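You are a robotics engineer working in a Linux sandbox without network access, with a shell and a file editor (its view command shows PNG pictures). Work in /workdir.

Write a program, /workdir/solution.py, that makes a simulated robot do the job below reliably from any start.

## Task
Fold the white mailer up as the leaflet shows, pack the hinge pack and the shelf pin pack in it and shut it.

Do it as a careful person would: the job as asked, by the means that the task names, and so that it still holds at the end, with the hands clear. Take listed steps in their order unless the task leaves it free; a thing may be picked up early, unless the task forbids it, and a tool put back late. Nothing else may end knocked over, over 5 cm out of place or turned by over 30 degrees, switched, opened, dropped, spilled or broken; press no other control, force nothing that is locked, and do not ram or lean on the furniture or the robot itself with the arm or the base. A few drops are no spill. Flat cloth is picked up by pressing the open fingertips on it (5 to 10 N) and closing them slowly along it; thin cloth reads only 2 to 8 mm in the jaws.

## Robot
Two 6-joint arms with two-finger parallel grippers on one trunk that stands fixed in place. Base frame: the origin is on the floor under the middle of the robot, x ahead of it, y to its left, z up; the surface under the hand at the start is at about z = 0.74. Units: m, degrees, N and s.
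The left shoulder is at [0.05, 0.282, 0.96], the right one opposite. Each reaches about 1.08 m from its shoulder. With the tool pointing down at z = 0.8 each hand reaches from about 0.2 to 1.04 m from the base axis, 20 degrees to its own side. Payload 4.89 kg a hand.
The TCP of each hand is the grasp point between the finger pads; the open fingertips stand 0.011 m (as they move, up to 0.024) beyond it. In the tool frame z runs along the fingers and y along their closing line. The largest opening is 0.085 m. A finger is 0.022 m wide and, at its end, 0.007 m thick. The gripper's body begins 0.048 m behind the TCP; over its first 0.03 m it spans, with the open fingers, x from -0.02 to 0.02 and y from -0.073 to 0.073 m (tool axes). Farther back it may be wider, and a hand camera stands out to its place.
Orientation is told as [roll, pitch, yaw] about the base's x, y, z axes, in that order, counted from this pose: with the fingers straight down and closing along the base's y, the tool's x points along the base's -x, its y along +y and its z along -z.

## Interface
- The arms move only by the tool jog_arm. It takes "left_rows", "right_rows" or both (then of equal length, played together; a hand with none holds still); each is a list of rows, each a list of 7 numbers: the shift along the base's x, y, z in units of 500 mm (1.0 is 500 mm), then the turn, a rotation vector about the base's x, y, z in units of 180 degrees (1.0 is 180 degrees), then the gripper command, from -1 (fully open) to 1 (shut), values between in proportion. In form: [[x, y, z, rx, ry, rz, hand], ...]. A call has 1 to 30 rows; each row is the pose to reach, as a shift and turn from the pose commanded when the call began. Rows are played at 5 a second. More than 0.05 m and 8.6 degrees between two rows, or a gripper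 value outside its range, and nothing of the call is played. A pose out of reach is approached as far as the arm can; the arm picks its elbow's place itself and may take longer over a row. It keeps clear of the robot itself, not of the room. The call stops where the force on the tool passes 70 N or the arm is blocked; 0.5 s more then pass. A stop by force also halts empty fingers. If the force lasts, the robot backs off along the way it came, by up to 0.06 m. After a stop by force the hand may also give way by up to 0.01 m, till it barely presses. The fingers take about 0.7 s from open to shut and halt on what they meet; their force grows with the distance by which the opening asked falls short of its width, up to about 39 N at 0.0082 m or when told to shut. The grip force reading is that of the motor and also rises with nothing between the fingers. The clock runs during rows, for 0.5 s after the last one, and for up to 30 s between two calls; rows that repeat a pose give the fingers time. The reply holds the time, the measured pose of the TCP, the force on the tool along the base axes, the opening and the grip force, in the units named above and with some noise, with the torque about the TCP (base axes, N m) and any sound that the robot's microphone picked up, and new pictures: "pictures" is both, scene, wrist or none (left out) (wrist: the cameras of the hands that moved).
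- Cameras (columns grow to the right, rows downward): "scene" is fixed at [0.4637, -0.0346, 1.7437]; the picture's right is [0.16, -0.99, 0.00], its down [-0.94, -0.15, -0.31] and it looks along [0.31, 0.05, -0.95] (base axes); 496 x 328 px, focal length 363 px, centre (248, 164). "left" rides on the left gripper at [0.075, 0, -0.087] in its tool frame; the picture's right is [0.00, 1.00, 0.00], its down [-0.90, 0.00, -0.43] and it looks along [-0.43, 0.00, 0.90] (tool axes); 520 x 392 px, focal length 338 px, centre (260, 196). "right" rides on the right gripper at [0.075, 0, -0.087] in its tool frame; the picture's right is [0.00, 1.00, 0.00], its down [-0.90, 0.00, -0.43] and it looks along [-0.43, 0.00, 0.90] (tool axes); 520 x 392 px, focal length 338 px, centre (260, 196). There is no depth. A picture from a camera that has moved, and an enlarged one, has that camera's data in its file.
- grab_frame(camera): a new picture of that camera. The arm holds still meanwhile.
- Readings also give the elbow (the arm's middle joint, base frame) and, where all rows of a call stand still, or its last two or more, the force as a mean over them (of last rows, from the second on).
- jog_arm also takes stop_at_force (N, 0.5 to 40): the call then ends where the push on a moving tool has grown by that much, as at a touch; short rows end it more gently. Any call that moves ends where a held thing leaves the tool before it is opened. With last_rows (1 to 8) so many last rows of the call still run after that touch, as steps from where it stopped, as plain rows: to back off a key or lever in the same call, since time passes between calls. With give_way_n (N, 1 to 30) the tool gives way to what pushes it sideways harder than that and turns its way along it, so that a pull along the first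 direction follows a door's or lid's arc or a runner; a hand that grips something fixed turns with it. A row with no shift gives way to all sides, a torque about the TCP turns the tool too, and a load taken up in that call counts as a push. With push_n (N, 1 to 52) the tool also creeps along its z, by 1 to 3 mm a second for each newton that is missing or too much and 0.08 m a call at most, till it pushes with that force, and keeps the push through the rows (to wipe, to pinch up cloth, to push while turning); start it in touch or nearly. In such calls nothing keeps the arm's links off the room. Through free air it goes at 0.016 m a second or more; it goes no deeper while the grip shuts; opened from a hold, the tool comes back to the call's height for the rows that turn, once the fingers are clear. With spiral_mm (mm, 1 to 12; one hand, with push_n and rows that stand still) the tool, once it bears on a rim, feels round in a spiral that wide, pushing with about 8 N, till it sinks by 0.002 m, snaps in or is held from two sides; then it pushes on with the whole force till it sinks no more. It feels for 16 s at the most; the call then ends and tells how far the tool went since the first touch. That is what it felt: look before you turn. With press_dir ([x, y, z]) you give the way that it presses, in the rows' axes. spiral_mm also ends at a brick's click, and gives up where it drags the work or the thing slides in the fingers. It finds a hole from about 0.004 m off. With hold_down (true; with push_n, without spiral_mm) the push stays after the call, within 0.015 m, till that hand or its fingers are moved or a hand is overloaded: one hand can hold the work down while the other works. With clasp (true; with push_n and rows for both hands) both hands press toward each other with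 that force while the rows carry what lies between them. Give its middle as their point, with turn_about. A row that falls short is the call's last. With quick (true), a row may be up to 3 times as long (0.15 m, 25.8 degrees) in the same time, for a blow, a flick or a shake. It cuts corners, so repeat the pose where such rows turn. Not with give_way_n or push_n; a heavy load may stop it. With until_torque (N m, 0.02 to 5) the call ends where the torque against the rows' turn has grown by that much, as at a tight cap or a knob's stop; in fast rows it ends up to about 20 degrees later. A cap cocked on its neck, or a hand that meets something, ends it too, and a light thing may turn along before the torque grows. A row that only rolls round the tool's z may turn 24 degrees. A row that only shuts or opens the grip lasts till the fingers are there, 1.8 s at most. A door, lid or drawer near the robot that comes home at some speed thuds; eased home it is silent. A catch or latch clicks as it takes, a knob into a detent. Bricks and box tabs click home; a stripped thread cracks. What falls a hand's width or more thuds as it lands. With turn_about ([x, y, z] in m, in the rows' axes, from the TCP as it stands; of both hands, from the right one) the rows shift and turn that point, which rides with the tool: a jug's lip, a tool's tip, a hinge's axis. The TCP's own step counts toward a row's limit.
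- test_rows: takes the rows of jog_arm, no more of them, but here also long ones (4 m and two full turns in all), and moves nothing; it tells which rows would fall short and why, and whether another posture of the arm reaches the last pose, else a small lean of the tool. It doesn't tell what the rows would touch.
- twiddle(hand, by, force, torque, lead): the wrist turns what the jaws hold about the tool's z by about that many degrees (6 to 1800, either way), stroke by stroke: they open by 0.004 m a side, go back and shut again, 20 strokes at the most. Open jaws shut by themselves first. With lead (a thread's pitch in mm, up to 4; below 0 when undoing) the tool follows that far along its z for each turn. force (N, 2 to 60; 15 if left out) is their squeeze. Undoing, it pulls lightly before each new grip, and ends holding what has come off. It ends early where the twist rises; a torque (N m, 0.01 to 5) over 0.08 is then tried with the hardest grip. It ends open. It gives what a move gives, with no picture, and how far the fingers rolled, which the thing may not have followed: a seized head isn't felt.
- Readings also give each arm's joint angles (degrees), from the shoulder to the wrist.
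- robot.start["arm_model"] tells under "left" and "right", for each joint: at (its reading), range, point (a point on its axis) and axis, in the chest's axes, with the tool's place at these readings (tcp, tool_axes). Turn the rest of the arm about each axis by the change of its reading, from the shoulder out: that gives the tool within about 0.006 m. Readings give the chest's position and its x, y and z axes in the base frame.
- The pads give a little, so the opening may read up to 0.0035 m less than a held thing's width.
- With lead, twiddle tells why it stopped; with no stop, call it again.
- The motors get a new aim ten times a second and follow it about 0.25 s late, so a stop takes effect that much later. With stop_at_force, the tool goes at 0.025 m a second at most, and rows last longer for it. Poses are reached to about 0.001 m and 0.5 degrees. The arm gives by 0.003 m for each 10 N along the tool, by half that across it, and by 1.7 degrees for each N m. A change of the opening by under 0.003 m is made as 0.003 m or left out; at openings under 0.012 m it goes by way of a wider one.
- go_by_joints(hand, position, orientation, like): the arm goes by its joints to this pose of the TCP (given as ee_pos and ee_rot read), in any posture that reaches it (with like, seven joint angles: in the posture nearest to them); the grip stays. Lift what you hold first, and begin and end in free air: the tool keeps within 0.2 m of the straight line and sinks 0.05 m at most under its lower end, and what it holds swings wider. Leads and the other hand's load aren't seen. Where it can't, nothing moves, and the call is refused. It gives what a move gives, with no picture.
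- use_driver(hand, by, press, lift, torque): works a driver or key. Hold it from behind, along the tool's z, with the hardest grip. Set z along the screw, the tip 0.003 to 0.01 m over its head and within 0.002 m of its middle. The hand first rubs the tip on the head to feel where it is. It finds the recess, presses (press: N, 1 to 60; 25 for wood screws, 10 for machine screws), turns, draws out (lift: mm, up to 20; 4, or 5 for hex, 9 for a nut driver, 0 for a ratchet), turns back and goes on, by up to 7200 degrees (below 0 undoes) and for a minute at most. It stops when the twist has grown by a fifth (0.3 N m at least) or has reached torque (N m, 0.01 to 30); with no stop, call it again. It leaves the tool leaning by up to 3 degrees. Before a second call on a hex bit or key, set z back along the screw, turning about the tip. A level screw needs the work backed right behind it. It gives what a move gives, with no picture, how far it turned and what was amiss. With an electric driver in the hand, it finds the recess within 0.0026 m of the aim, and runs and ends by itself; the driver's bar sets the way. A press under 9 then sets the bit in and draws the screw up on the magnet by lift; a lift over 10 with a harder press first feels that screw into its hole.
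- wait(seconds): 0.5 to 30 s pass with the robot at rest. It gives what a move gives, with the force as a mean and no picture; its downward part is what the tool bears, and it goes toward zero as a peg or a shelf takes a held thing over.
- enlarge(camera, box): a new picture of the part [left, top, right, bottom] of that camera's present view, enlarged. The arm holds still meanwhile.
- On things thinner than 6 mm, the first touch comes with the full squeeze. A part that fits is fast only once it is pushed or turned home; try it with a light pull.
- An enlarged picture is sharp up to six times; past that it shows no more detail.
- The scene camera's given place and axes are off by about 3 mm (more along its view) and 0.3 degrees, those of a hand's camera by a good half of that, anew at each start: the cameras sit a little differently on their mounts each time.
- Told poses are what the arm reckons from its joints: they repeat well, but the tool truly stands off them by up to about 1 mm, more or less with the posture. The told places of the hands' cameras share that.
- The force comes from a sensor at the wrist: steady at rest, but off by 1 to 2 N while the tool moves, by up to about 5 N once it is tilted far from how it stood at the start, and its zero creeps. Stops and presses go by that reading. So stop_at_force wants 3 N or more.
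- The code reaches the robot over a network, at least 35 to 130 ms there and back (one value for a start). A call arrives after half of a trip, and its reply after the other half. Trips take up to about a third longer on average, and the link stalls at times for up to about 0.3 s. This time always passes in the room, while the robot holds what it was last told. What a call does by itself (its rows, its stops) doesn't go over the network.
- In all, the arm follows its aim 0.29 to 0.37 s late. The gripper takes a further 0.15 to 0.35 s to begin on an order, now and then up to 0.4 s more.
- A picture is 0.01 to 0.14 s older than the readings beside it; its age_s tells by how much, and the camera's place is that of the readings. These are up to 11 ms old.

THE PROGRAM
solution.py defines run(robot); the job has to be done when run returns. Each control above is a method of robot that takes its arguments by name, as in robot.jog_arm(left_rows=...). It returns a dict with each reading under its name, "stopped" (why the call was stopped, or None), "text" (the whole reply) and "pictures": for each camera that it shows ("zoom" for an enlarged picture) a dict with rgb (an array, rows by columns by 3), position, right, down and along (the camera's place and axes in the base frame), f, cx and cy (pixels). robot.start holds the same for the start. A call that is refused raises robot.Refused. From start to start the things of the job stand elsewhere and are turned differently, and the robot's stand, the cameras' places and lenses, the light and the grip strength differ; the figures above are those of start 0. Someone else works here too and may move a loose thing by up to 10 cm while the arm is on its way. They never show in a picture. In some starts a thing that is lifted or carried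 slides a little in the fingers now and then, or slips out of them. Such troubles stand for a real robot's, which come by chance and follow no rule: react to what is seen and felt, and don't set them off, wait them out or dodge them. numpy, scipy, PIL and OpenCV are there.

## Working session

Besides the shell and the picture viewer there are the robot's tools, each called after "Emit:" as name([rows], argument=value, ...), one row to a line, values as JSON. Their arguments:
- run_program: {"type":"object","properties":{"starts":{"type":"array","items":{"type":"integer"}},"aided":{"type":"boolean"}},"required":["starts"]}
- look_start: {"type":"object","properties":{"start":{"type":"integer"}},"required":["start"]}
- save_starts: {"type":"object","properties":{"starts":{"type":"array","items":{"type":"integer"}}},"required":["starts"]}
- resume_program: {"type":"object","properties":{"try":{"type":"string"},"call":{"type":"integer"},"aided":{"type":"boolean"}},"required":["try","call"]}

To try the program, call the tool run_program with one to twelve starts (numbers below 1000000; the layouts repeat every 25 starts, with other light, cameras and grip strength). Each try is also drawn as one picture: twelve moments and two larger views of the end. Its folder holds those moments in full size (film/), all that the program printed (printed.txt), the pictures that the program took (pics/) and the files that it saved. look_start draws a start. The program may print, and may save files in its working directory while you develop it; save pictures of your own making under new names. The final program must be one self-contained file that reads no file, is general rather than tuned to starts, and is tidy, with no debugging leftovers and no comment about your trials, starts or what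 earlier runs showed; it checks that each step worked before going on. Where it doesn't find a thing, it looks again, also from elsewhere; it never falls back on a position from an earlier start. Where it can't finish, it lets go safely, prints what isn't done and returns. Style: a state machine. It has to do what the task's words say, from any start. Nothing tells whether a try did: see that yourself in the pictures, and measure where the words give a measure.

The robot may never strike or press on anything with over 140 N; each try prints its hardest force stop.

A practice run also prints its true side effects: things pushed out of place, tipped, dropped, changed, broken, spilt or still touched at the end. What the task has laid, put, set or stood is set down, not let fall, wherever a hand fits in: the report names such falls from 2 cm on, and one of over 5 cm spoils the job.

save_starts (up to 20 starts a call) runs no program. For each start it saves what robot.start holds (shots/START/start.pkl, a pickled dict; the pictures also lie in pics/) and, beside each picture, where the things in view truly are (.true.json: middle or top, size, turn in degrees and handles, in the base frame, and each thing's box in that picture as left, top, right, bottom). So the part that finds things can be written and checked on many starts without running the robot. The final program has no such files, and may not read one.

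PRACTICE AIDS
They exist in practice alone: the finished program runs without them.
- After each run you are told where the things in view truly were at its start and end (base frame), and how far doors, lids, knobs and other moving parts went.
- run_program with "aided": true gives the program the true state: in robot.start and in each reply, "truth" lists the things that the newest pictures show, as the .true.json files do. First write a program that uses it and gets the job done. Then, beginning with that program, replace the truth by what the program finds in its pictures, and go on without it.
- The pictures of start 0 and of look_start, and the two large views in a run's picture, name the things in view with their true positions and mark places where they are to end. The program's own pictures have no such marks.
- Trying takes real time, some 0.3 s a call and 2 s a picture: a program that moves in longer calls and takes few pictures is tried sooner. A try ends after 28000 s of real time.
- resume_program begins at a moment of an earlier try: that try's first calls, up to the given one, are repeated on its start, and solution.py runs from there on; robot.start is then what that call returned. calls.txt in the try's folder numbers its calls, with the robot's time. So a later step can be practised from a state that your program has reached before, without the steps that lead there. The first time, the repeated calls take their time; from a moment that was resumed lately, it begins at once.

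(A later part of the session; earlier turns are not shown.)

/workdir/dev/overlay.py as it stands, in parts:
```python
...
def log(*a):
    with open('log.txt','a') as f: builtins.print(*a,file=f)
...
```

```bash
            tilt, width = self.pick(s, name, any_way=False)
            arms.work_at(mailer.origin() + RZ(mailer.yaw) @ place, mailer.yaw)
            tip, axes, *_ = self.grip(tilt)
            beside = 170 * s - place[0]
            self.carry(s, name, width, [to(tip + (beside + 30 * s, -12, 25), axes), to(tip + (beside, -12, 70))])
            self.carry(s, name, width, [to(tip + (0, -5, 70)), to(tip + (0, 0, 60))])
            self.set_down(s, name, tilt, width)
            return self.pack
        return self.flaps

    def flaps(self):
        arms, mailer = self.arms, self.inspect()
        lid = mailer.get('back wall') + mailer.get('lid') - 90
        for s in (1, -1):
            name = f'{SIDES[s]} lid wing'
            if mailer.get(name) < 86:
                self.begin(f'folding the {name}', folds={name: 95})
                self.hold_front_wall(-s)
                fold_wing(arms, s, lid)
                leave_front_wall(arms, -s)
                return self.flaps
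        if mailer.get('tuck flap') < 50:
            self.begin('folding the tuck flap', folds={'tuck flap': 63})
            self.hold_front_wall(1)
            fold_tuck_flap(arms, lid, mailer.get('tuck flap'))
            leave_front_wall(arms, 1)
            return self.flaps
        return self.shut

    def shut(self):
        lid = self.inspect().get('lid')
        if lid > 86:
            return None
        self.begin('shutting the lid', folds={'lid': 91, 'tuck flap': 88})
        shut_lid(self.arms, lid)
        return self.shut

    # ------------------------------------------------------------ the machine

    def let_go(self):
        """Opens the fingers a little and draws both hands back along them."""
        arms = self.arms
        for s in SIDES:
            arms.follow(s)
            tip, axes, _ = arms.pose(s)
            if tip[2] < 240:
                try:
                    arms.move(s, [to(opening=min(WIDE, arms.opening(s) + 20))] + STILL * 2
                              + [to(tip - 70 * axes[:, 2], speed=100)])
                except Failed as trouble:
                    print(f'While letting go, {trouble}.')

    def work(self):
        state, troubles = self.survey, 0
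        while state:
            try:
                state = state()
            except Failed as trouble:
                troubles += 1
                print(f'In "{state.__name__}", {trouble}.')
                self.let_go()
                self.views = []
                if troubles > 14:
                    raise GivenUp('too many steps went wrong')


def run(robot):
    job = Job(robot)
    try:
        job.work()
        print('The mailer is folded, packed and shut.')
    except GivenUp as reason:
        print(f'The job is not done: {reason}.')
E
python3 - <<'E'
s=open('/workdir/src/c_arms.py').read()
s=s.replace('''TOOL_AT_ZERO =''','''class GivenUp(Exception):
    """The job cannot be finished."""


TOOL_AT_ZERO =''',1)
open('/workdir/src/c_arms.py','w').write(s)
s=open('/workdir/src/e_job.py').read()
s=s.replace("""                        and all(np.linalg.norm(pack.foot - place) > 110 or self.in_the_way(pack.foot, 60)
                                and len(self.packs) == 1 for pack in self.packs.values() if pack is not self.moving)):""","""                        and all(np.linalg.norm(pack.foot - place) > 110
                                for pack in self.packs.values() if pack.name != name)):""").replace("def free_place(self, s):","def free_place(self, s, name):").replace("self.free_place(s)","self.free_place(s, name)").replace("                self.moving = pack\n","")
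open('/workdir/src/e_job.py','w').write(s)
E
cat >> dev/overlay.py <<'E'
USE_TRUTH=False
_recognise=recognise
def true_mailer(m):
    t=TRUTH.get(''); ang=dict(m.angles)
    for n in PANELS:
        if n in FRESH and 'now' in TRUTH[n] and (n in ang or abs(TRUTH[n]['now'])>3): ang[n]=TRUTH[n]['now']
    if '' not in FRESH: return Mailer(m.x,m.y,m.yaw,m.z,ang)
    return Mailer(t['centre'][0]*1000,t['centre'][1]*1000,t['yaw'],m.z,ang)
FRESH=set()
_view=Job.view
def _v(self,camera,box=None):
    v=_view(self,camera,box)
    if camera!='right': FRESH.clear()
    FRESH.update(SEEN); v.number=PICS[0]; return v
Job.view=_v
def recognise(views,mailer,doubtful):
    m=_recognise(views,mailer,doubtful); t=true_mailer(m or mailer)
    with open('looks.txt','a') as f: f.write(repr(dict(views=[v.number for v in views],guess=(float(mailer.x),float(mailer.y),float(mailer.yaw),float(mailer.z),{k:float(v) for k,v in mailer.angles.items()}),doubtful=list(doubtful),true=(float(t.x),float(t.y),float(t.yaw),float(t.z),{k:float(v) for k,v in t.angles.items()}),fresh=sorted(FRESH),mounts={k:[float(x) for x in v] for k,v in JOB[0].mounts.items()},colours={k:[float(x) for x in v] for k,v in JOB[0].table_colours.items()}))+'\n')
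    if m is None: log('LOOK',[v.number for v in views],'none')
    else:
        e,n=agreement(views,m)
        log('LOOK',[v.number for v in views],f'{n/e:.2f}/{e} err',V(m.x-t.x,m.y-t.y,wrap(m.yaw-t.yaw)),'guess',V(mailer.x-t.x,mailer.y-t.y,wrap(mailer.yaw-t.yaw)),*[f'{_short(k)}={m.get(k):.0f}/{t.get(k):.0f}' for k in t.angles if k in doubtful or abs(m.get(k)-t.get(k))>3],'' if '' in FRESH else 'nobase')
    return t if USE_TRUTH and mailer.angles else m
_find_pack=find_pack
def find_pack(view,name,z,wanted):
    p=_find_pack(view,name,z,wanted); t=TRUTH.get(name)
    if p or name in SEEN: log('PACK',name[:5],view.number,'none' if p is None else (p.foot[:2]-1000*V(*t['centre'][:2]) if t else '?',t and round(float(wrap(p.yaw-t['yaw'],180)),1),float(p.size[2])),t and (t['centre'],t['yaw'],t.get('tilt')))
    return p
JOB=[None]
_begin=Job.begin
def _b(self,task,*a,**k):
    JOB[0]=self; log('BEGIN',task,'call',COUNT[0])
    with open(f'state{COUNT[0]:03d}.txt','w') as f: f.write(repr(dump(self)))
    return _begin(self,task,*a,**k)
Job.begin=_b
def dump(j):
    m=j.mailer; L=lambda v:[float(x) for x in v]
    return dict(edge=j.edge and float(j.edge),ends={k:float(v) for k,v in j.ends.items()},colours={k:L(v) for k,v in j.table_colours.items()},mounts={k:L(v) for k,v in j.mounts.items()},
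      mailer=m and (float(m.x),float(m.y),float(m.yaw),float(m.z),{k:float(v) for k,v in m.angles.items()}),packs={k:(L(p.size),*L(p.foot[:2]),float(p.yaw),float(p.foot[2])) for k,p in j.packs.items()},packed=sorted(j.packed))
def restore(j,d):
    JOB[0]=j; j.edge=d['edge']; j.ends=d['ends']; j.table_colours={k:np.float32(v) for k,v in d['colours'].items()}; j.mounts={k:V(*v) for k,v in d['mounts'].items()}
    j.mailer=Mailer(*d['mailer']); j.packs={k:Pack(k,V(*p[0]),*p[1:]) for k,p in d['packs'].items()}; j.packed=set(d['packed'])
E
echo "USE_TRUTH=True" > dev/tr.py; echo "" > dev/vis.py; ./mk.sh tr; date
```

```text
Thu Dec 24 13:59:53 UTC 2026
```

Emit:
run_program(starts=[30,32,37], aided=true)

```text
start 30: the program ran to its end; ended at 521 s after 261 calls; force stops 0; side effects: none; picture: runs/042_start30/film.png
truly, at the start (base frame, m): white mailer middle [0.695, -0.064, 0.741], turned -121.0 degrees; hinge pack middle [0.735, 0.212, 0.749], turned -102.0 degrees; white mailer inside top [0.699, -0.066, 0.743], turned -121.0 degrees; shelf pin pack middle [0.933, -0.343, 0.749], turned 148.0 degrees; white mailer right back ear middle [0.7, -0.204, 0.741], turned to 0.0 degrees (shut 90.0, open 0.0); white mailer right inner wall middle [0.6, -0.222, 0.741], turned to 0.0 degrees (shut 90.0, open 0.0); white mailer right wall top middle [0.615, -0.197, 0.741], turned to 0.0 degrees (shut 90.0, open 0.0); white mailer right lid wing middle [0.774, -0.235, 0.741], turned to 0.0 degrees (shut 90.0, open 0.0); white mailer right outer wall middle [0.631, -0.171, 0.741], turned to -0.0 degrees (shut 90.0, open 0.0); white mailer right front ear middle [0.569, -0.125, 0.741], turned to -0.0 degrees (shut 90.0, open 0.0); white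 mailer back wall middle [0.762, -0.104, 0.741], turned to -0.0 degrees (shut 90.0, open 0.0); white mailer lid middle [0.828, -0.144, 0.741], turned to -0.0 degrees (shut 90.0, open 0.0); white mailer tuck flap middle [0.89, -0.181, 0.741], turned to -0.0 degrees (shut 90.0, open 0.0); white mailer front wall middle [0.629, -0.024, 0.741], turned to 0.0 degrees (shut 90.0, open 0.0); white mailer left front ear middle [0.69, 0.076, 0.741], turned to -0.0 degrees (shut 90.0, open 0.0); white mailer left inner wall middle [0.79, 0.093, 0.741], turned to 0.0 degrees (shut 90.0, open 0.0)
truly, at the end (base frame, m): white mailer middle [0.647, -0.008, 0.741], turned -93.0 degrees; shelf pin pack middle [0.649, -0.039, 0.752], turned 177.0 degrees; white mailer left wall top middle [0.651, 0.087, 0.795], turned to 89.3 degrees (shut 90.0, open 0.0); white mailer right wall top middle [0.642, -0.104, 0.794], turned to 90.8 degrees (shut 90.0, open 0.0); white mailer lid middle [0.647, -0.008, 0.792], turned to 91.3 degrees (shut 90.0, open 0.0); white mailer left lid wing middle [0.652, 0.076, 0.773], turned to 96.2 degrees (shut 90.0, open 0.0); white mailer right lid wing middle [0.643, -0.094, 0.773], turned to 93.2 degrees (shut 90.0, open 0.0); white mailer left inner wall middle [0.651, 0.083, 0.769], turned to 90.0 degrees (shut 90.0, open 0.0); white mailer left outer wall middle [0.652, 0.09, 0.768], turned to 89.5 degrees (shut 90.0, open 0.0); white mailer right inner wall middle [0.642, -0.1, 0.769], turned to 88.4 degrees (shut 90.0, open 0.0); white mailer right outer wall middle [0.642, -0.107, 0.768], turned to 89.5 degrees (shut 90.0, open 0.0); white mailer front wall middle [0.595, -0.006, 0.768], turned to 89.1 degrees (shut 90.0, open 0.0); white mailer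 tuck flap middle [0.598, -0.006, 0.767], turned to 88.2 degrees (shut 90.0, open 0.0); white mailer back wall middle [0.698, -0.011, 0.768], turned to 91.3 degrees (shut 90.0, open 0.0)
truly, parts that move: white mailer right back ear turns from 90 (shut) to 0 (open) degrees: 0 at the start, -6.4 to 158.1 on the way, 89.4 at the end; white mailer right inner wall turns from 90 (shut) to 0 (open) degrees: 0 at the start, 0 to 109.4 on the way, 88.4 at the end; white mailer right wall top turns from 90 (shut) to 0 (open) degrees: 0 at the start, 0 to 98.4 on the way, 90.8 at the end; white mailer right lid wing turns from 90 (shut) to 0 (open) degrees: 0 at the start, -0.3 to 164.9 on the way, 93.2 at the end; white mailer right outer wall turns from 90 (shut) to 0 (open) degrees: -0 at the start, -0 to 90.5 on the way, 89.5 at the end; white mailer right front ear turns from 90 (shut) to 0 (open) degrees: -0 at the start, -2.3 to 166.2 on the way, 89.4 at the end; white mailer back wall turns from 90 (shut) to 0 (open) degrees: -0 at the start, -0.3 to 137.8 on the way, 91.3 at the end; white mailer lid turns from 90 (shut) to 0 (open) degrees: -0 at the start, -30.3 to 91.3 on the way, 91.3 at the end
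The mailer is folded, packed and shut.

start 32: the program ran to its end; ended at 483 s after 240 calls; force stops 0; side effects: none; picture: runs/042_start32/film.png
truly, at the start (base frame, m): white mailer middle [0.591, 0.133, 0.741], turned -89.0 degrees; hinge pack middle [0.771, 0.345, 0.749], turned 156.0 degrees; white mailer inside top [0.595, 0.134, 0.743], turned -89.0 degrees; shelf pin pack middle [0.861, -0.042, 0.749], turned 48.0 degrees; white mailer left inner wall middle [0.588, 0.317, 0.741], turned to 0.0 degrees (shut 90.0, open 0.0); white mailer left wall top middle [0.589, 0.288, 0.741], turned to 0.0 degrees (shut 90.0, open 0.0); white mailer left outer wall middle [0.589, 0.258, 0.741], turned to -0.0 degrees (shut 90.0, open 0.0); white mailer right inner wall middle [0.594, -0.05, 0.741], turned to 0.0 degrees (shut 90.0, open 0.0); white mailer left back ear middle [0.666, 0.252, 0.741], turned to 0.0 degrees (shut 90.0, open 0.0); white mailer right wall top middle [0.593, -0.021, 0.741], turned to 0.0 degrees (shut 90.0, open 0.0); white mailer left front ear middle [0.513, 0.25, 0.741], turned to -0.0 degrees (shut 90.0, open 0.0); white mailer right back ear middle [0.669, 0.017, 0.741], turned to 0.0 degrees (shut 90.0, open 0.0); white mailer right outer wall middle [0.593, 0.008, 0.741], turned to -0.0 degrees (shut 90.0, open 0.0); white mailer left lid wing middle [0.745, 0.242, 0.741], turned to 0.0 degrees (shut 90.0, open 0.0); white mailer right lid wing middle [0.748, 0.03, 0.741], turned to 0.0 degrees (shut 90.0, open 0.0); white mailer right front ear middle [0.516, 0.015, 0.741], turned to -0.0 degrees (shut 90.0, open 0.0)
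truly, at the end (base frame, m): white mailer middle [0.595, -0.012, 0.741], turned -93.0 degrees; hinge pack middle [0.602, 0.017, 0.752], turned 177.0 degrees; white mailer left wall top middle [0.6, 0.083, 0.795], turned to 88.1 degrees (shut 90.0, open 0.0); white mailer right wall top middle [0.59, -0.107, 0.795], turned to 87.6 degrees (shut 90.0, open 0.0); white mailer lid middle [0.595, -0.012, 0.792], turned to 91.3 degrees (shut 90.0, open 0.0); white mailer left lid wing middle [0.6, 0.072, 0.773], turned to 97.0 degrees (shut 90.0, open 0.0); white mailer right lid wing middle [0.591, -0.098, 0.773], turned to 93.6 degrees (shut 90.0, open 0.0); white mailer left inner wall middle [0.6, 0.079, 0.769], turned to 91.2 degrees (shut 90.0, open 0.0); white mailer right inner wall middle [0.59, -0.104, 0.769], turned to 91.6 degrees (shut 90.0, open 0.0); white mailer left outer wall middle [0.6, 0.086, 0.768], turned to 89.5 degrees (shut 90.0, open 0.0); white mailer right outer wall middle [0.59, -0.111, 0.768], turned to 89.5 degrees (shut 90.0, open 0.0); white mailer front wall middle [0.543, -0.01, 0.768], turned to 89.1 degrees (shut 90.0, open 0.0); white mailer tuck flap middle [0.546, -0.01, 0.767], turned to 88.2 degrees (shut 90.0, open 0.0); white mailer back wall middle [0.646, -0.015, 0.768], turned to 91.4 degrees (shut 90.0, open 0.0)
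truly, parts that move: white mailer left inner wall turns from 90 (shut) to 0 (open) degrees: 0 at the start, 0 to 109.8 on the way, 91.2 at the end; white mailer left wall top turns from 90 (shut) to 0 (open) degrees: 0 at the start, 0 to 98.8 on the way, 88.1 at the end; white mailer left outer wall turns from 90 (shut) to 0 (open) degrees: -0 at the start, -0.1 to 90.5 on the way, 89.5 at the end; white mailer right inner wall turns from 90 (shut) to 0 (open) degrees: 0 at the start, 0 to 110 on the way, 91.6 at the end; white mailer left back ear turns from 90 (shut) to 0 (open) degrees: 0 at the start, -6.4 to 160.8 on the way, 89.4 at the end; white mailer right wall top turns from 90 (shut) to 0 (open) degrees: 0 at the start, 0 to 98.2 on the way, 87.6 at the end; white mailer left front ear turns from 90 (shut) to 0 (open) degrees: -0 at the start, -0.2 to 163.8 on the way, 89.4 at the end; white mailer right back ear turns from 90 (shut) to 0 (open) degrees: 0 at the start, -6.4 to 160.2 on the way, 89.4 at the end
The mailer is folded, packed and shut.

start 37: the program ran to its end; ended at 564 s after 294 calls; force stops 0; side effects: none; picture: runs/042_start37/film.png
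truly, at the start (base frame, m): white mailer middle [0.885, -0.054, 0.741], turned 96.0 degrees; hinge pack middle [0.834, 0.224, 0.749], turned 30.0 degrees; white mailer inside top [0.881, -0.054, 0.743], turned 96.0 degrees; shelf pin pack middle [0.883, -0.341, 0.749], turned -64.0 degrees; white mailer left lid wing middle [0.743, -0.176, 0.741], turned to 0.0 degrees (shut 90.0, open 0.0); white mailer tuck flap middle [0.66, -0.078, 0.741], turned to -0.0 degrees (shut 90.0, open 0.0); white mailer left back ear middle [0.822, -0.178, 0.741], turned to 0.0 degrees (shut 90.0, open 0.0); white mailer lid middle [0.732, -0.07, 0.741], turned to -0.0 degrees (shut 90.0, open 0.0); white mailer right lid wing middle [0.72, 0.035, 0.741], turned to 0.0 degrees (shut 90.0, open 0.0); white mailer back wall middle [0.808, -0.062, 0.741], turned to -0.0 degrees (shut 90.0, open 0.0); white mailer right back ear middle [0.797, 0.055, 0.741], turned to 0.0 degrees (shut 90.0, open 0.0); white mailer left inner wall middle [0.905, -0.236, 0.741], turned to -0.0 degrees (shut 90.0, open 0.0); white mailer left wall top middle [0.902, -0.208, 0.741], turned to -0.0 degrees (shut 90.0, open 0.0); white mailer right inner wall middle [0.866, 0.129, 0.741], turned to 0.0 degrees (shut 90.0, open 0.0); white mailer left outer wall middle [0.899, -0.178, 0.741], turned to -0.0 degrees (shut 90.0, open 0.0); white mailer right wall top middle [0.869, 0.1, 0.741], turned to -0.0 degrees (shut 90.0, open 0.0)
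truly, at the end (base frame, m): white mailer middle [0.802, 0.021, 0.741], turned -88.0 degrees; hinge pack middle [0.805, 0.049, 0.752], turned 1.0 degrees; white mailer inside top [0.806, 0.021, 0.743], turned -88.0 degrees; shelf pin pack middle [0.807, -0.008, 0.752], turned 1.0 degrees; white mailer right lid wing middle [0.837, -0.064, 0.845], turned to 94.1 degrees (shut 90.0, open 0.0); white mailer right wall top middle [0.805, -0.074, 0.795], turned to 84.0 degrees (shut 90.0, open 0.0); white mailer right outer wall middle [0.805, -0.078, 0.768], turned to 89.5 degrees (shut 90.0, open 0.0); white mailer right inner wall middle [0.805, -0.071, 0.77], turned to 95.1 degrees (shut 90.0, open 0.0); white mailer tuck flap middle [0.835, 0.022, 0.907], turned to 58.4 degrees (shut 90.0, open 0.0); white mailer lid middle [0.854, 0.022, 0.844], turned to -1.7 degrees (shut 90.0, open 0.0); white mailer left lid wing middle [0.832, 0.107, 0.845], turned to 96.2 degrees (shut 90.0, open 0.0); white mailer back wall middle [0.853, 0.022, 0.768], turned to 90.8 degrees (shut 90.0, open 0.0); white mailer left wall top middle [0.799, 0.116, 0.795], turned to 86.8 degrees (shut 90.0, open 0.0); white mailer front wall middle [0.751, 0.019, 0.768], turned to 89.9 degrees (shut 90.0, open 0.0); white mailer left inner wall middle [0.8, 0.112, 0.769], turned to 92.4 degrees (shut 90.0, open 0.0); white mailer left outer wall middle [0.799, 0.119, 0.768], turned to 89.5 degrees (shut 90.0, open 0.0)
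truly, parts that move: white mailer left lid wing turns from 90 (shut) to 0 (open) degrees: 0 at the start, 0 to 164.8 on the way, 96.2 at the end; white mailer tuck flap turns from 90 (shut) to 0 (open) degrees: -0 at the start, -2.9 to 113.9 on the way, 58.4 at the end; white mailer left back ear turns from 90 (shut) to 0 (open) degrees: 0 at the start, -1 to 161.8 on the way, 89.4 at the end; white mailer lid turns from 90 (shut) to 0 (open) degrees: -0 at the start, -29 to 12.8 on the way, -1.7 at the end; white mailer right lid wing turns from 90 (shut) to 0 (open) degrees: 0 at the start, -0.4 to 161.8 on the way, 94.1 at the end; white mailer back wall turns from 90 (shut) to 0 (open) degrees: -0 at the start, -0.8 to 137 on the way, 90.8 at the end; white mailer right back ear turns from 90 (shut) to 0 (open) degrees: 0 at the start, -4.8 to 157.5 on the way, 89.4 at the end; white mailer left inner wall turns from 90 (shut) to 0 (open) degrees: -0 at the start, -0 to 109.6 on the way, 92.4 at the end
In "make_room", the shelf pin pack is no longer where it was.
In "align", the left hand did not get to its place.
While letting go, the right hand did not get to its place.
In "align", the right hand did not get to its place.
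In "align", the left hand did not get to its place.
While letting go, the right hand did not get to its place.
In "align", the right hand did not get to its place.
In "align", the left hand did not get to its place.
In "align", the left hand did not get to its place.
While letting go, the right hand did not get to its place.
In "align", the right hand did not get to its place.
In "align", the left hand did not get to its place.
While letting go, the right hand did not get to its place.
In "align", the right hand did not get to its place.
In "back_wall", the left hand did not get to its place.
While letting go, the right hand did not get to its place.
In "back_wall", the left hand did not get to its place.
While letting go, the right hand did not get to its place.
In "back_wall", the left hand did not get to its place.
While letting go, the right hand did not get to its place.
In "back_wall", the right hand did not get to its place.
In "shut", the right hand did not get to its place.
While letting go, the right hand did not get to its place.
The job is not done: too many steps went wrong.
```

```bash
cd /workdir; cat > sm.sh <<'E'
#!/bin/bash
# summary of the newest runs
cd /workdir; n=${1:-$(ls runs | sort -V | tail -1 | cut -c1-3)}
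for d in runs/${n}_start${2:-*}; do echo "== $d"; grep -hE "${3:-^(BEGIN|LOOK|PACK|PRINT)|FELLSHORT}" $(find $d -name log.txt) | sed -E 's/np.float64//g; s/array//g; s/  +/ /g' | cut -c1-${W:-170}; grep -A12 Traceback $d/printed.txt | tail -5; done
E
chmod +x sm.sh; ./sm.sh
```

```text
== runs/042_start30
BEGIN finding the mailer and the table call 0
PACK hinge 2 (([ 2.3, -0. ]), -0.2, 18.0) ([0.735, 0.212, 0.749], -102.0, 0)
PACK shelf 2 none ([0.933, -0.343, 0.749], 148.0, 0)
PACK shelf 3 none ([0.933, -0.343, 0.749], 148.0, 0)
BEGIN finding the packs call 5
PACK shelf 5 (([1.1, 7.3]), 0.3, 18.0) ([0.933, -0.343, 0.749], 148.0, 0)
BEGIN moving the hinge pack aside call 8
PACK hinge 6 (([0.5, 2.2]), 0.2, 18.0) ([0.735, 0.212, 0.749], -102.0, 0)
PACK hinge 7 (([0.3, 1.8]), -0.2, 18.0) ([0.735, 0.212, 0.749], -102.0, 0)
PACK hinge 8 (([1.5, 0.2]), -0.2, 18.0) ([0.661, 0.385, 0.749], 180.0, 0)
BEGIN moving the shelf pin pack aside call 24
PACK shelf 9 (([ 6.3, -2. ]), 0.4, 18.0) ([0.933, -0.343, 0.749], 148.0, 0)
PACK shelf 10 (([ 5.3, -1.8]), 0.5, 18.0) ([0.933, -0.343, 0.749], 148.0, 0)
PACK shelf 11 (([5.2, 1.4]), 0.1, 18.0) ([0.659, -0.385, 0.749], -180.0, 0)
LOOK [12, 13] 0.85/439 err [ 5.5 2.2 -0.1] guess [ 1.4 6.6 -0. ] 
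BEGIN sliding the blank to the edge call 43
LOOK [14, 15] 0.80/407 err [ 4.8 1.8 -0.4] guess [ 17.4 -15.2 -1.1] 
BEGIN sliding the blank to the edge call 50
LOOK [16, 17] 0.80/439 err [5.5 1.7 0.5] guess [-13.5 -12. 12. ] 
BEGIN sliding the blank to the edge call 57
LOOK [18, 19] 0.86/399 err [5.5 1.4 0.4] guess [1.5 1. 1. ] 
BEGIN sliding the blank to the edge call 64
LOOK [20, 21] 0.87/399 err [4.8 0.9 0. ] guess [6.5 2. 0. ] 
BEGIN raising the back wall call 74
LOOK [24, 25] 0.98/430 err [ 0.4 0. -0.1] guess [ 4. -4.1 -2.1] bw=79/79 
BEGIN sliding the blank to the edge call 88
LOOK [26, 27] 0.98/442 err [ 0.6 -0.2 0.3] guess [-3.8 2.4 1. ] 
BEGIN raising the front wall call 95
LOOK [28, 29] 0.82/702 err [ 1.9 -0.1 0.1] guess [-3. 2. 1.] fw=95/79 
BEGIN folding the right ears in call 106
LOOK [30, 31] 0.82/607 err [1.2 0.3 0. ] guess [-0.8 0.1 0. ] fw=90/79 rbe=89/88 rfe=92/93 
BEGIN folding the left ears in call 121
LOOK [32, 33] 0.79/644 err [ 0.5 0.6 -0.1] guess [-0.8 1. 0. ] fw=90/79 lbe=93/91 lfe=91/92 
BEGIN folding the side walls call 136
LOOK [34, 35] 0.91/595 err [ 0.6 -0. 0.1] guess [0.2 0. 0. ] rfe=93/89 row=90/90 rwt=13/92 riw=86/88 low=87/90 lwt=34/90 liw=91/89 
BEGIN packing the hinge pack call 176
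PACK hinge 36 (([ 0.9, -0.2]), -0.4, 18.0) ([0.661, 0.385, 0.749], 180.0, 0)
PACK hinge 37 (([1. , 0.1]), -0.3, 18.0) ([0.661, 0.385, 0.749], 180.0, 0)
LOOK [38, 39] 0.89/578 err [0.1 0. 0. ] guess [-1. 0. 0.] 
PACK hinge 38 (([ 1.5, -1.3]), -1.1, 18.0) ([0.657, 0.021, 0.752], 178.0, 0)
BEGIN packing the shelf pin pack call 195
PACK shelf 40 (([ 1.1, -0.6]), 0.3, 18.0) ([0.659, -0.385, 0.749], -180.0, 0)
PACK shelf 41 (([ 1. , -0.6]), 0.5, 18.0) ([0.659, -0.385, 0.749], -180.0, 0)
LOOK [42, 43] 0.89/616 err [-0.5 -0.2 0. ] guess [0. 0. 0.] 
PACK shelf 42 (([ 1.5, -2.1]), -1.5, 18.0) ([0.655, -0.037, 0.752], 178.0, 0)
BEGIN folding the right lid wing call 214
LOOK [44, 45] 0.86/614 err [-1. 0.2 -0.1] guess [0.2 0. 0. ] rlw=96/96 
BEGIN folding the left lid wing call 225
LOOK [46, 47] 0.88/613 err [-0.5 0.5 -0.3] guess [-0.8 1. 0. ] llw=96/96 
BEGIN folding the tuck flap call 236
LOOK [48, 49] 0.89/706 err [-0.8 0.2 -0.6] guess [-0.8 0. 0. ] lid=-5/-1 tf=64/59 
BEGIN shutting the lid call 248
LOOK [50, 51] 0.86/415 err [10.5 0.8 0.1] guess [ 7. -1. 1.] lid=97/91 tf=88/88 
PRINT The mailer is folded, packed and shut.
== runs/042_start32
BEGIN finding the mailer and the table call 0
PACK hinge 2 none ([0.771, 0.345, 0.749], 156.0, 0)
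PACK hinge 3 none ([0.771, 0.345, 0.749], 156.0, 0)
PACK shelf 2 none ([0.861, -0.042, 0.749], 48.0, 0)
PACK shelf 3 (([1.7, 1.7]), -1.6, 18.0) ([0.861, -0.042, 0.749], 48.0, 0)
BEGIN finding the packs call 5
PACK hinge 5 (([-1.4, -4.8]), -0.4, 18.0) ([0.771, 0.345, 0.749], 156.0, 0)
BEGIN moving the shelf pin pack aside call 8
PACK shelf 6 (([-0.4, 0.8]), -0.4, 18.0) ([0.861, -0.042, 0.749], 48.0, 0)
PACK shelf 7 (([-0.1, 0.4]), -0.1, 18.0) ([0.861, -0.042, 0.749], 48.0, 0)
PACK shelf 8 (([1.5, 0.3]), -0.3, 18.0) ([0.609, -0.385, 0.749], 0.0, 0)
BEGIN moving the hinge pack aside call 24
PACK hinge 9 (([-0.9, -0.2]), -0.4, 18.0) ([0.771, 0.345, 0.749], 156.0, 0)
PACK hinge 10 (([-1. , -0.2]), 0.0, 18.0) ([0.771, 0.345, 0.749], 156.0, 0)
PACK hinge 11 (([-0.8, -0.1]), -0.2, 18.0) ([0.73, 0.385, 0.749], -180.0, 0)
LOOK [12, 13] 1.00/435 err [-0.3 0.7 -0.2] guess [-3.1 -2.3 -0.6] 
BEGIN sliding the blank to the edge call 43
LOOK [14, 15] 1.00/405 err [-0.8 -0.6 -0.3] guess [-0.7 24.9 -1.2] 
BEGIN sliding the blank to the edge call 50
LOOK [16, 17] 1.00/398 err [ 0.1 -0.1 0.2] guess [ 1.7 25.6 2. ] 
BEGIN raising the back wall call 60
LOOK [20, 21] 0.98/423 err [-1. -0.7 -0.1] guess [ 2.5 -5.3 -1.8] bw=79/79 
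BEGIN raising the front wall call 74
LOOK [22, 23] 0.84/708 err [ 0.9 -0.3 0.4] guess [-2. 2. 2.] fw=95/78 
BEGIN folding the right ears in call 85
LOOK [24, 25] 0.96/418 err [-0.8 -1. -0.1] guess [-0.5 -1.2 0. ] fw=82/78 rbe=92/89 rfe=95/91 
BEGIN folding the left ears in call 100
LOOK [26, 27] 0.96/508 err [-0.7 -0.8 0.1] guess [-1.5 1. 0. ] fw=87/79 lbe=91/89 lfe=91/92 
BEGIN folding the side walls call 115
LOOK [28, 29] 0.91/592 err [-0.6 -0.5 0.3] guess [0.5 0.1 0. ] row=90/90 rwt=15/88 riw=86/91 low=88/90 lwt=34/89 liw=81/90 
BEGIN packing the hinge pack call 155
PACK hinge 30 (([-0.3, -0.2]), -0.2, 18.0) ([0.73, 0.385, 0.749], -180.0, 0)
PACK hinge 31 (([-0.3, -0.2]), -0.2, 18.0) ([0.73, 0.385, 0.749], -180.0, 0)
LOOK [32, 33] 0.88/586 err [-0.1 -0.5 0.4] guess [0. 0. 0.] 
PACK hinge 32 none ([0.608, 0.017, 0.752], 178.0, 0)
PACK hinge 33 (([-0. , 0.1]), 0.9, 18.0) ([0.608, 0.017, 0.752], 178.0, 0)
BEGIN packing the shelf pin pack call 174
PACK shelf 34 (([ 0.7, -0.3]), 0.3, 18.0) ([0.609, -0.385, 0.749], 0.0, 0)
PACK shelf 35 (([1.4, 0. ]), 0.1, 18.0) ([0.609, -0.385, 0.749], 0.0, 0)
LOOK [36, 37] 0.89/590 err [-0.2 -0.7 0.4] guess [0. 0. 0.] 
PACK shelf 36 none ([0.604, -0.039, 0.752], -2.0, 0)
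PACK shelf 37 (([ 0.8, -0.1]), 0.9, 18.0) ([0.604, -0.039, 0.752], -2.0, 0)
BEGIN folding the right lid wing call 193
LOOK [38, 39] 0.87/600 err [-1.8 -0.4 0.2] guess [ 0.5 -0. 0. ] rlw=95/95 
BEGIN folding the left lid wing call 204
LOOK [40, 41] 0.88/623 err [-1.4 -0.3 -0.3] guess [0.5 1. 0. ] llw=97/97 
BEGIN folding the tuck flap call 215
LOOK [42, 43] 0.90/710 err [-1.7 -0.7 -0.3] guess [ 0.5 -0. 0. ] tf=63/60 
BEGIN shutting the lid call 227
LOOK [44, 45] 0.81/447 err [10. 0.6 0.1] guess [7. 0. 1.] lid=101/91 tf=88/88 
PRINT The mailer is folded, packed and shut.
== runs/042_start37
BEGIN finding the mailer and the table call 0
PACK hinge 2 (([-2.8, -0.8]), 0.3, 18.0) ([0.834, 0.224, 0.749], 30.0, 0)
PACK shelf 2 none ([0.883, -0.341, 0.749], -64.0, 0)
PACK shelf 3 (([ 0.5, -1.2]), 0.3, 18.0) ([0.883, -0.341, 0.749], -64.0, 0)
BEGIN moving the hinge pack aside call 5
PACK hinge 4 (([-2.4, -2.2]), 0.2, 18.0) ([0.834, 0.224, 0.749], 30.0, 0)
PACK hinge 5 (([-2.1, -2.2]), 0.2, 18.0) ([0.834, 0.224, 0.749], 30.0, 0)
PACK hinge 6 (([-2.5, -0.5]), -0.5, 18.0) ([0.812, 0.384, 0.749], 0.0, 0)
BEGIN moving the shelf pin pack aside call 21
PACK shelf 7 (([-0. , -0.4]), -0.3, 18.0) ([0.883, -0.341, 0.749], -64.0, 0)
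PACK shelf 8 (([ 2.6, -1.4]), 0.2, 18.0) ([0.833, -0.314, 0.749], -58.0, 0)
PRINT In "make_room", the shelf pin pack is no longer where it was.
BEGIN moving the shelf pin pack aside call 29
PACK shelf 9 (([-0.1, -0. ]), 0.1, 18.0) ([0.824, -0.309, 0.749], -58.0, 0)
PACK shelf 10 (([-0.2, 0.1]), 0.2, 18.0) ([0.824, -0.309, 0.749], -58.0, 0)
PACK shelf 11 (([ 0.1, -1.2]), -0.1, 18.0) ([0.809, -0.384, 0.749], 0.0, 0)
LOOK [12, 13] 0.90/418 err [ 0.3 -0.9 0.2] guess [1.5 0.1 0.3] 
BEGIN sliding the blank to the edge call 48
[53 72s raise_hands:974<look:978] l:-48.8,-34.6,248.7 F 0.0,0.4,-0.2 w0.0 r:42.4,120.9,226.8 F 0.7,-0.9,0.4 w0.0 | lbe=1 llw=0 rlw=0 row=1 @-19,106,2 y122 FELLSHORT
PRINT In "align", the left hand did not get to its place.
[54 74s let_go:1360<work:1373] r:46.6,118.8,242.5 F 0.5,0.1,0.4 w20.0 | lbe=1 rlw=0 row=1 @-19,106,2 y122 FELLSHORT
PRINT While letting go, the right hand did not get to its place.
PRINT In "align", the right hand did not get to its place.
LOOK [14, 15] 0.97/417 err [-2. -0.5 0.4] guess [-31.6 4.9 28.2] 
BEGIN sliding the blank to the edge call 58
[63 88s raise_hands:974<look:978] l:-46.6,-41.4,247.1 F 0.1,0.4,-0.3 w0.0 r:43.0,112.6,235.9 F 0.5,0.1,0.3 w0.0 | lbe=1 llw=1 rlw=1 @-63,84,2 y159 FELLSHORT
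PRINT In "align", the left hand did not get to its place.
[64 90s let_go:1360<work:1373] r:46.1,111.9,245.1 F 0.4,0.3,-0.1 w20.0 | lbe=1 llw=1 rlw=1 @-63,84,2 y159 FELLSHORT
PRINT While letting go, the right hand did not get to its place.
PRINT In "align", the right hand did not get to its place.
LOOK [16, 17] 0.91/386 err [ 1. -1.1 0.4] guess [-36.5 -18.1 17.4] 
BEGIN sliding the blank to the edge call 68
[73 107s raise_hands:974<look:978] l:-37.1,-44.1,247.6 F -0.4,0.0,-0.1 w0.0 r:53.1,113.0,240.8 F 0.8,-0.6,-0.5 w0.0 | lbe=1 llw=1 rbe=0 rlw=1 @-54,67,2 y-176 FELLSHORT
PRINT In "align", the left hand did not get to its place.
LOOK [18, 19] 0.94/400 err [-0.2 -0.9 0.3] guess [-47.1 -16.4 29.4] 
BEGIN sliding the blank to the edge call 76
[81 119s raise_hands:974<look:978] l:-41.9,-43.5,247.8 F -0.2,0.2,-0.1 w0.0 r:48.4,112.1,237.3 F 1.0,-0.0,-0.1 w0.0 | lbe=1 llw=1 rbe=1 rlw=1 tf=0 @-52,43,2 y-145 FELLSHO
PRINT In "align", the left hand did not get to its place.
[82 121s let_go:1360<work:1373] r:51.3,110.5,247.2 F 0.4,-0.0,-0.4 w20.0 | lbe=1 llw=1 rbe=1 rlw=1 tf=0 @-52,43,2 y-145 FELLSHORT
PRINT While letting go, the right hand did not get to its place.
PRINT In "align", the right hand did not get to its place.
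LOOK [20, 21] 0.90/405 err [-0.4 -1.4 0.2] guess [-36.6 -28.3 23.3] 
BEGIN sliding the blank to the edge call 86
[91 136s raise_hands:974<look:978] l:-39.0,-43.6,247.5 F 0.1,0.1,0.0 w0.0 r:51.4,111.9,238.6 F 0.9,-0.1,1.0 w0.0 | llw=1 rbe=1 rlw=1 tf=0 @-22,2,2 y-103 FELLSHORT
PRINT In "align", the left hand did not get to its place.
[92 139s let_go:1360<work:1373] r:54.3,110.2,249.4 F 0.4,-0.5,-0.3 w20.0 | rbe=1 rlw=1 tf=0 @-22,2,2 y-103 FELLSHORT
PRINT While letting go, the right hand did not get to its place.
PRINT In "align", the right hand did not get to its place.
LOOK [22, 23] 0.88/388 err [-0.1 -0.9 -0.4] guess [ -2.3 -21.4 12.2] 
BEGIN sliding the blank to the edge call 96
LOOK [24, 25] 0.85/397 err [-0.1 -0.9 -0.1] guess [-0.3 -0. -3. ] 
BEGIN sliding the blank to the edge call 103
LOOK [26, 27] 0.91/398 err [ 0.2 -1.6 -0.3] guess [-0.3 -1. 1. ] 
BEGIN raising the back wall call 113
[114 166s fold_back_wall:714<back_wall:1238] l:-66.1,-41.3,98.1 F -0.2,0.4,0.1 w0.0 r:131.2,99.0,145.8 F 1.7,0.5,0.5 w0.0 | lbe=1 rlw=1 @-2,-1,2 y-91 FELLSHORT
PRINT In "back_wall", the left hand did not get to its place.
[116 170s let_go:1360<work:1373] r:135.2,99.5,153.2 F 1.4,0.2,-0.1 w20.0 | lbe=1 rlw=1 @-2,-1,2 y-91 FELLSHORT
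PRINT While letting go, the right hand did not get to its place.
[117 171s raise_hands:974<look:978] l:-91.3,-59.7,185.0 F -0.3,-0.3,0.2 w20.0 r:135.4,97.9,168.3 F 1.7,0.3,0.1 w20.0 | rlw=1 @-2,-1,2 y-91 FELLSHORT
PRINT In "back_wall", the left hand did not get to its place.
[119 175s let_go:1360<work:1373] r:139.3,98.4,176.3 F 0.9,0.3,0.0 w40.0 | rlw=1 @-2,-1,2 y-91 FELLSHORT
PRINT While letting go, the right hand did not get to its place.
[120 176s raise_hands:974<look:978] l:-110.7,-66.6,257.6 F -0.3,-0.1,-0.1 w30.0 r:139.6,96.9,192.3 F 1.5,-0.3,0.2 w40.0 | rlw=1 @-2,-1,2 y-91 FELLSHORT
PRINT In "back_wall", the left hand did not get to its place.
[121 178s let_go:1360<work:1373] r:143.1,98.5,199.1 F 1.1,0.1,0.2 w60.0 | rlw=1 @-2,-1,2 y-91 FELLSHORT
PRINT While letting go, the right hand did not get to its place.
PRINT In "back_wall", the right hand did not get to its place.
LOOK [30, 31] 0.78/400 err [ 0.6 -1.6 -0.3] guess [ 0.9 -1.7 -0.3] bw=1/0 
BEGIN raising the back wall call 126
LOOK [32, 33] 0.94/216 err [ 0.4 -1. 0.3] guess [ 4. -21. -4.] bw=95/78 lid=24/1 
BEGIN raising the front wall call 139
LOOK [34, 35] 0.84/707 err [ 0.6 -0.8 0.2] guess [-3. 2. 1.] fw=94/78 
BEGIN folding the right ears in call 150
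LOOK [36, 37] 0.98/417 err [ 0.1 -0.8 -0.1] guess [-1.3 -0.7 0. ] rbe=91/90 rfe=93/92 
BEGIN folding the left ears in call 165
LOOK [38, 39] 0.95/454 err [ 0.2 -1.7 -0.3] guess [-1.3 -0. 0. ] lbe=93/90 lfe=90/93 
BEGIN folding the side walls call 180
LOOK [40, 41] 0.94/613 err [-0.2 -1.1 0. ] guess [-2.3 -0. 0. ] rfe=93/89 lfe=93/89 row=90/90 rwt=14/84 riw=95/95 low=89/90 lwt=17/87 liw=86/92 
BEGIN packing the hinge pack call 220
PACK hinge 42 (([ 0.6, -1. ]), -0.4, 18.0) ([0.812, 0.384, 0.749], 0.0, 0)
PACK hinge 43 (([ 0.1, -1.1]), -0.4, 18.0) ([0.812, 0.384, 0.749], 0.0, 0)
LOOK [44, 45] 0.90/619 err [-0.9 -1.1 0. ] guess [0. 0. 0.] 
PACK hinge 44 (([ 1.5, -2.3]), 0.2, 18.0) ([0.808, 0.05, 0.752], 2.0, 0)
BEGIN packing the shelf pin pack call 239
PACK shelf 46 (([-0. , -0.6]), -0.1, 18.0) ([0.809, -0.384, 0.749], 0.0, 0)
PACK shelf 47 (([-0.6, -0.2]), -0.0, 18.0) ([0.809, -0.384, 0.749], 0.0, 0)
LOOK [48, 49] 0.89/626 err [-0.7 -0.9 0. ] guess [0. 0. 0.] 
PACK shelf 48 (([ 1.8, -2.3]), -1.1, 18.0) ([0.81, -0.007, 0.752], 2.0, 0)
BEGIN folding the right lid wing call 258
LOOK [50, 51] 0.88/615 err [-0.3 -1.4 0. ] guess [ 0.7 -1.1 0. ] rlw=94/94 
BEGIN folding the left lid wing call 269
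LOOK [52, 53] 0.89/629 err [-0.9 -1. -0.4] guess [-0.3 1. 0. ] llw=97/96 
BEGIN folding the tuck flap call 280
LOOK [54, 55] 0.91/731 err [-0.6 -1.2 -0.4] guess [0.7 1. 0. ] lid=-7/-2 tf=63/58 
BEGIN shutting the lid call 292
[293 562s shut_lid:926<shut:1347] r:179.9,83.4,99.3 F 1.7,-0.3,0.9 w0.0 | bw=91 fw=90 llw=96 lwt=87 lid=-2 rbe=89 rfe=89 riw=95 rlw=94 row=90 rwt=84 tf=58 @0,0,1 y-88 FEL
PRINT In "shut", the right hand did not get to its place.
[294 564s let_go:1360<work:1373] r:185.2,84.0,106.3 F 1.6,0.0,0.6 w20.0 | bw=91 fw=90 llw=96 lwt=87 lid=-2 rbe=89 rfe=89 riw=95 rlw=94 row=90 rwt=84 tf=58 @0,0,1 y-88 FEL
PRINT While letting go, the right hand did not get to its place.
PRINT The job is not done: too many steps went wrong.
```

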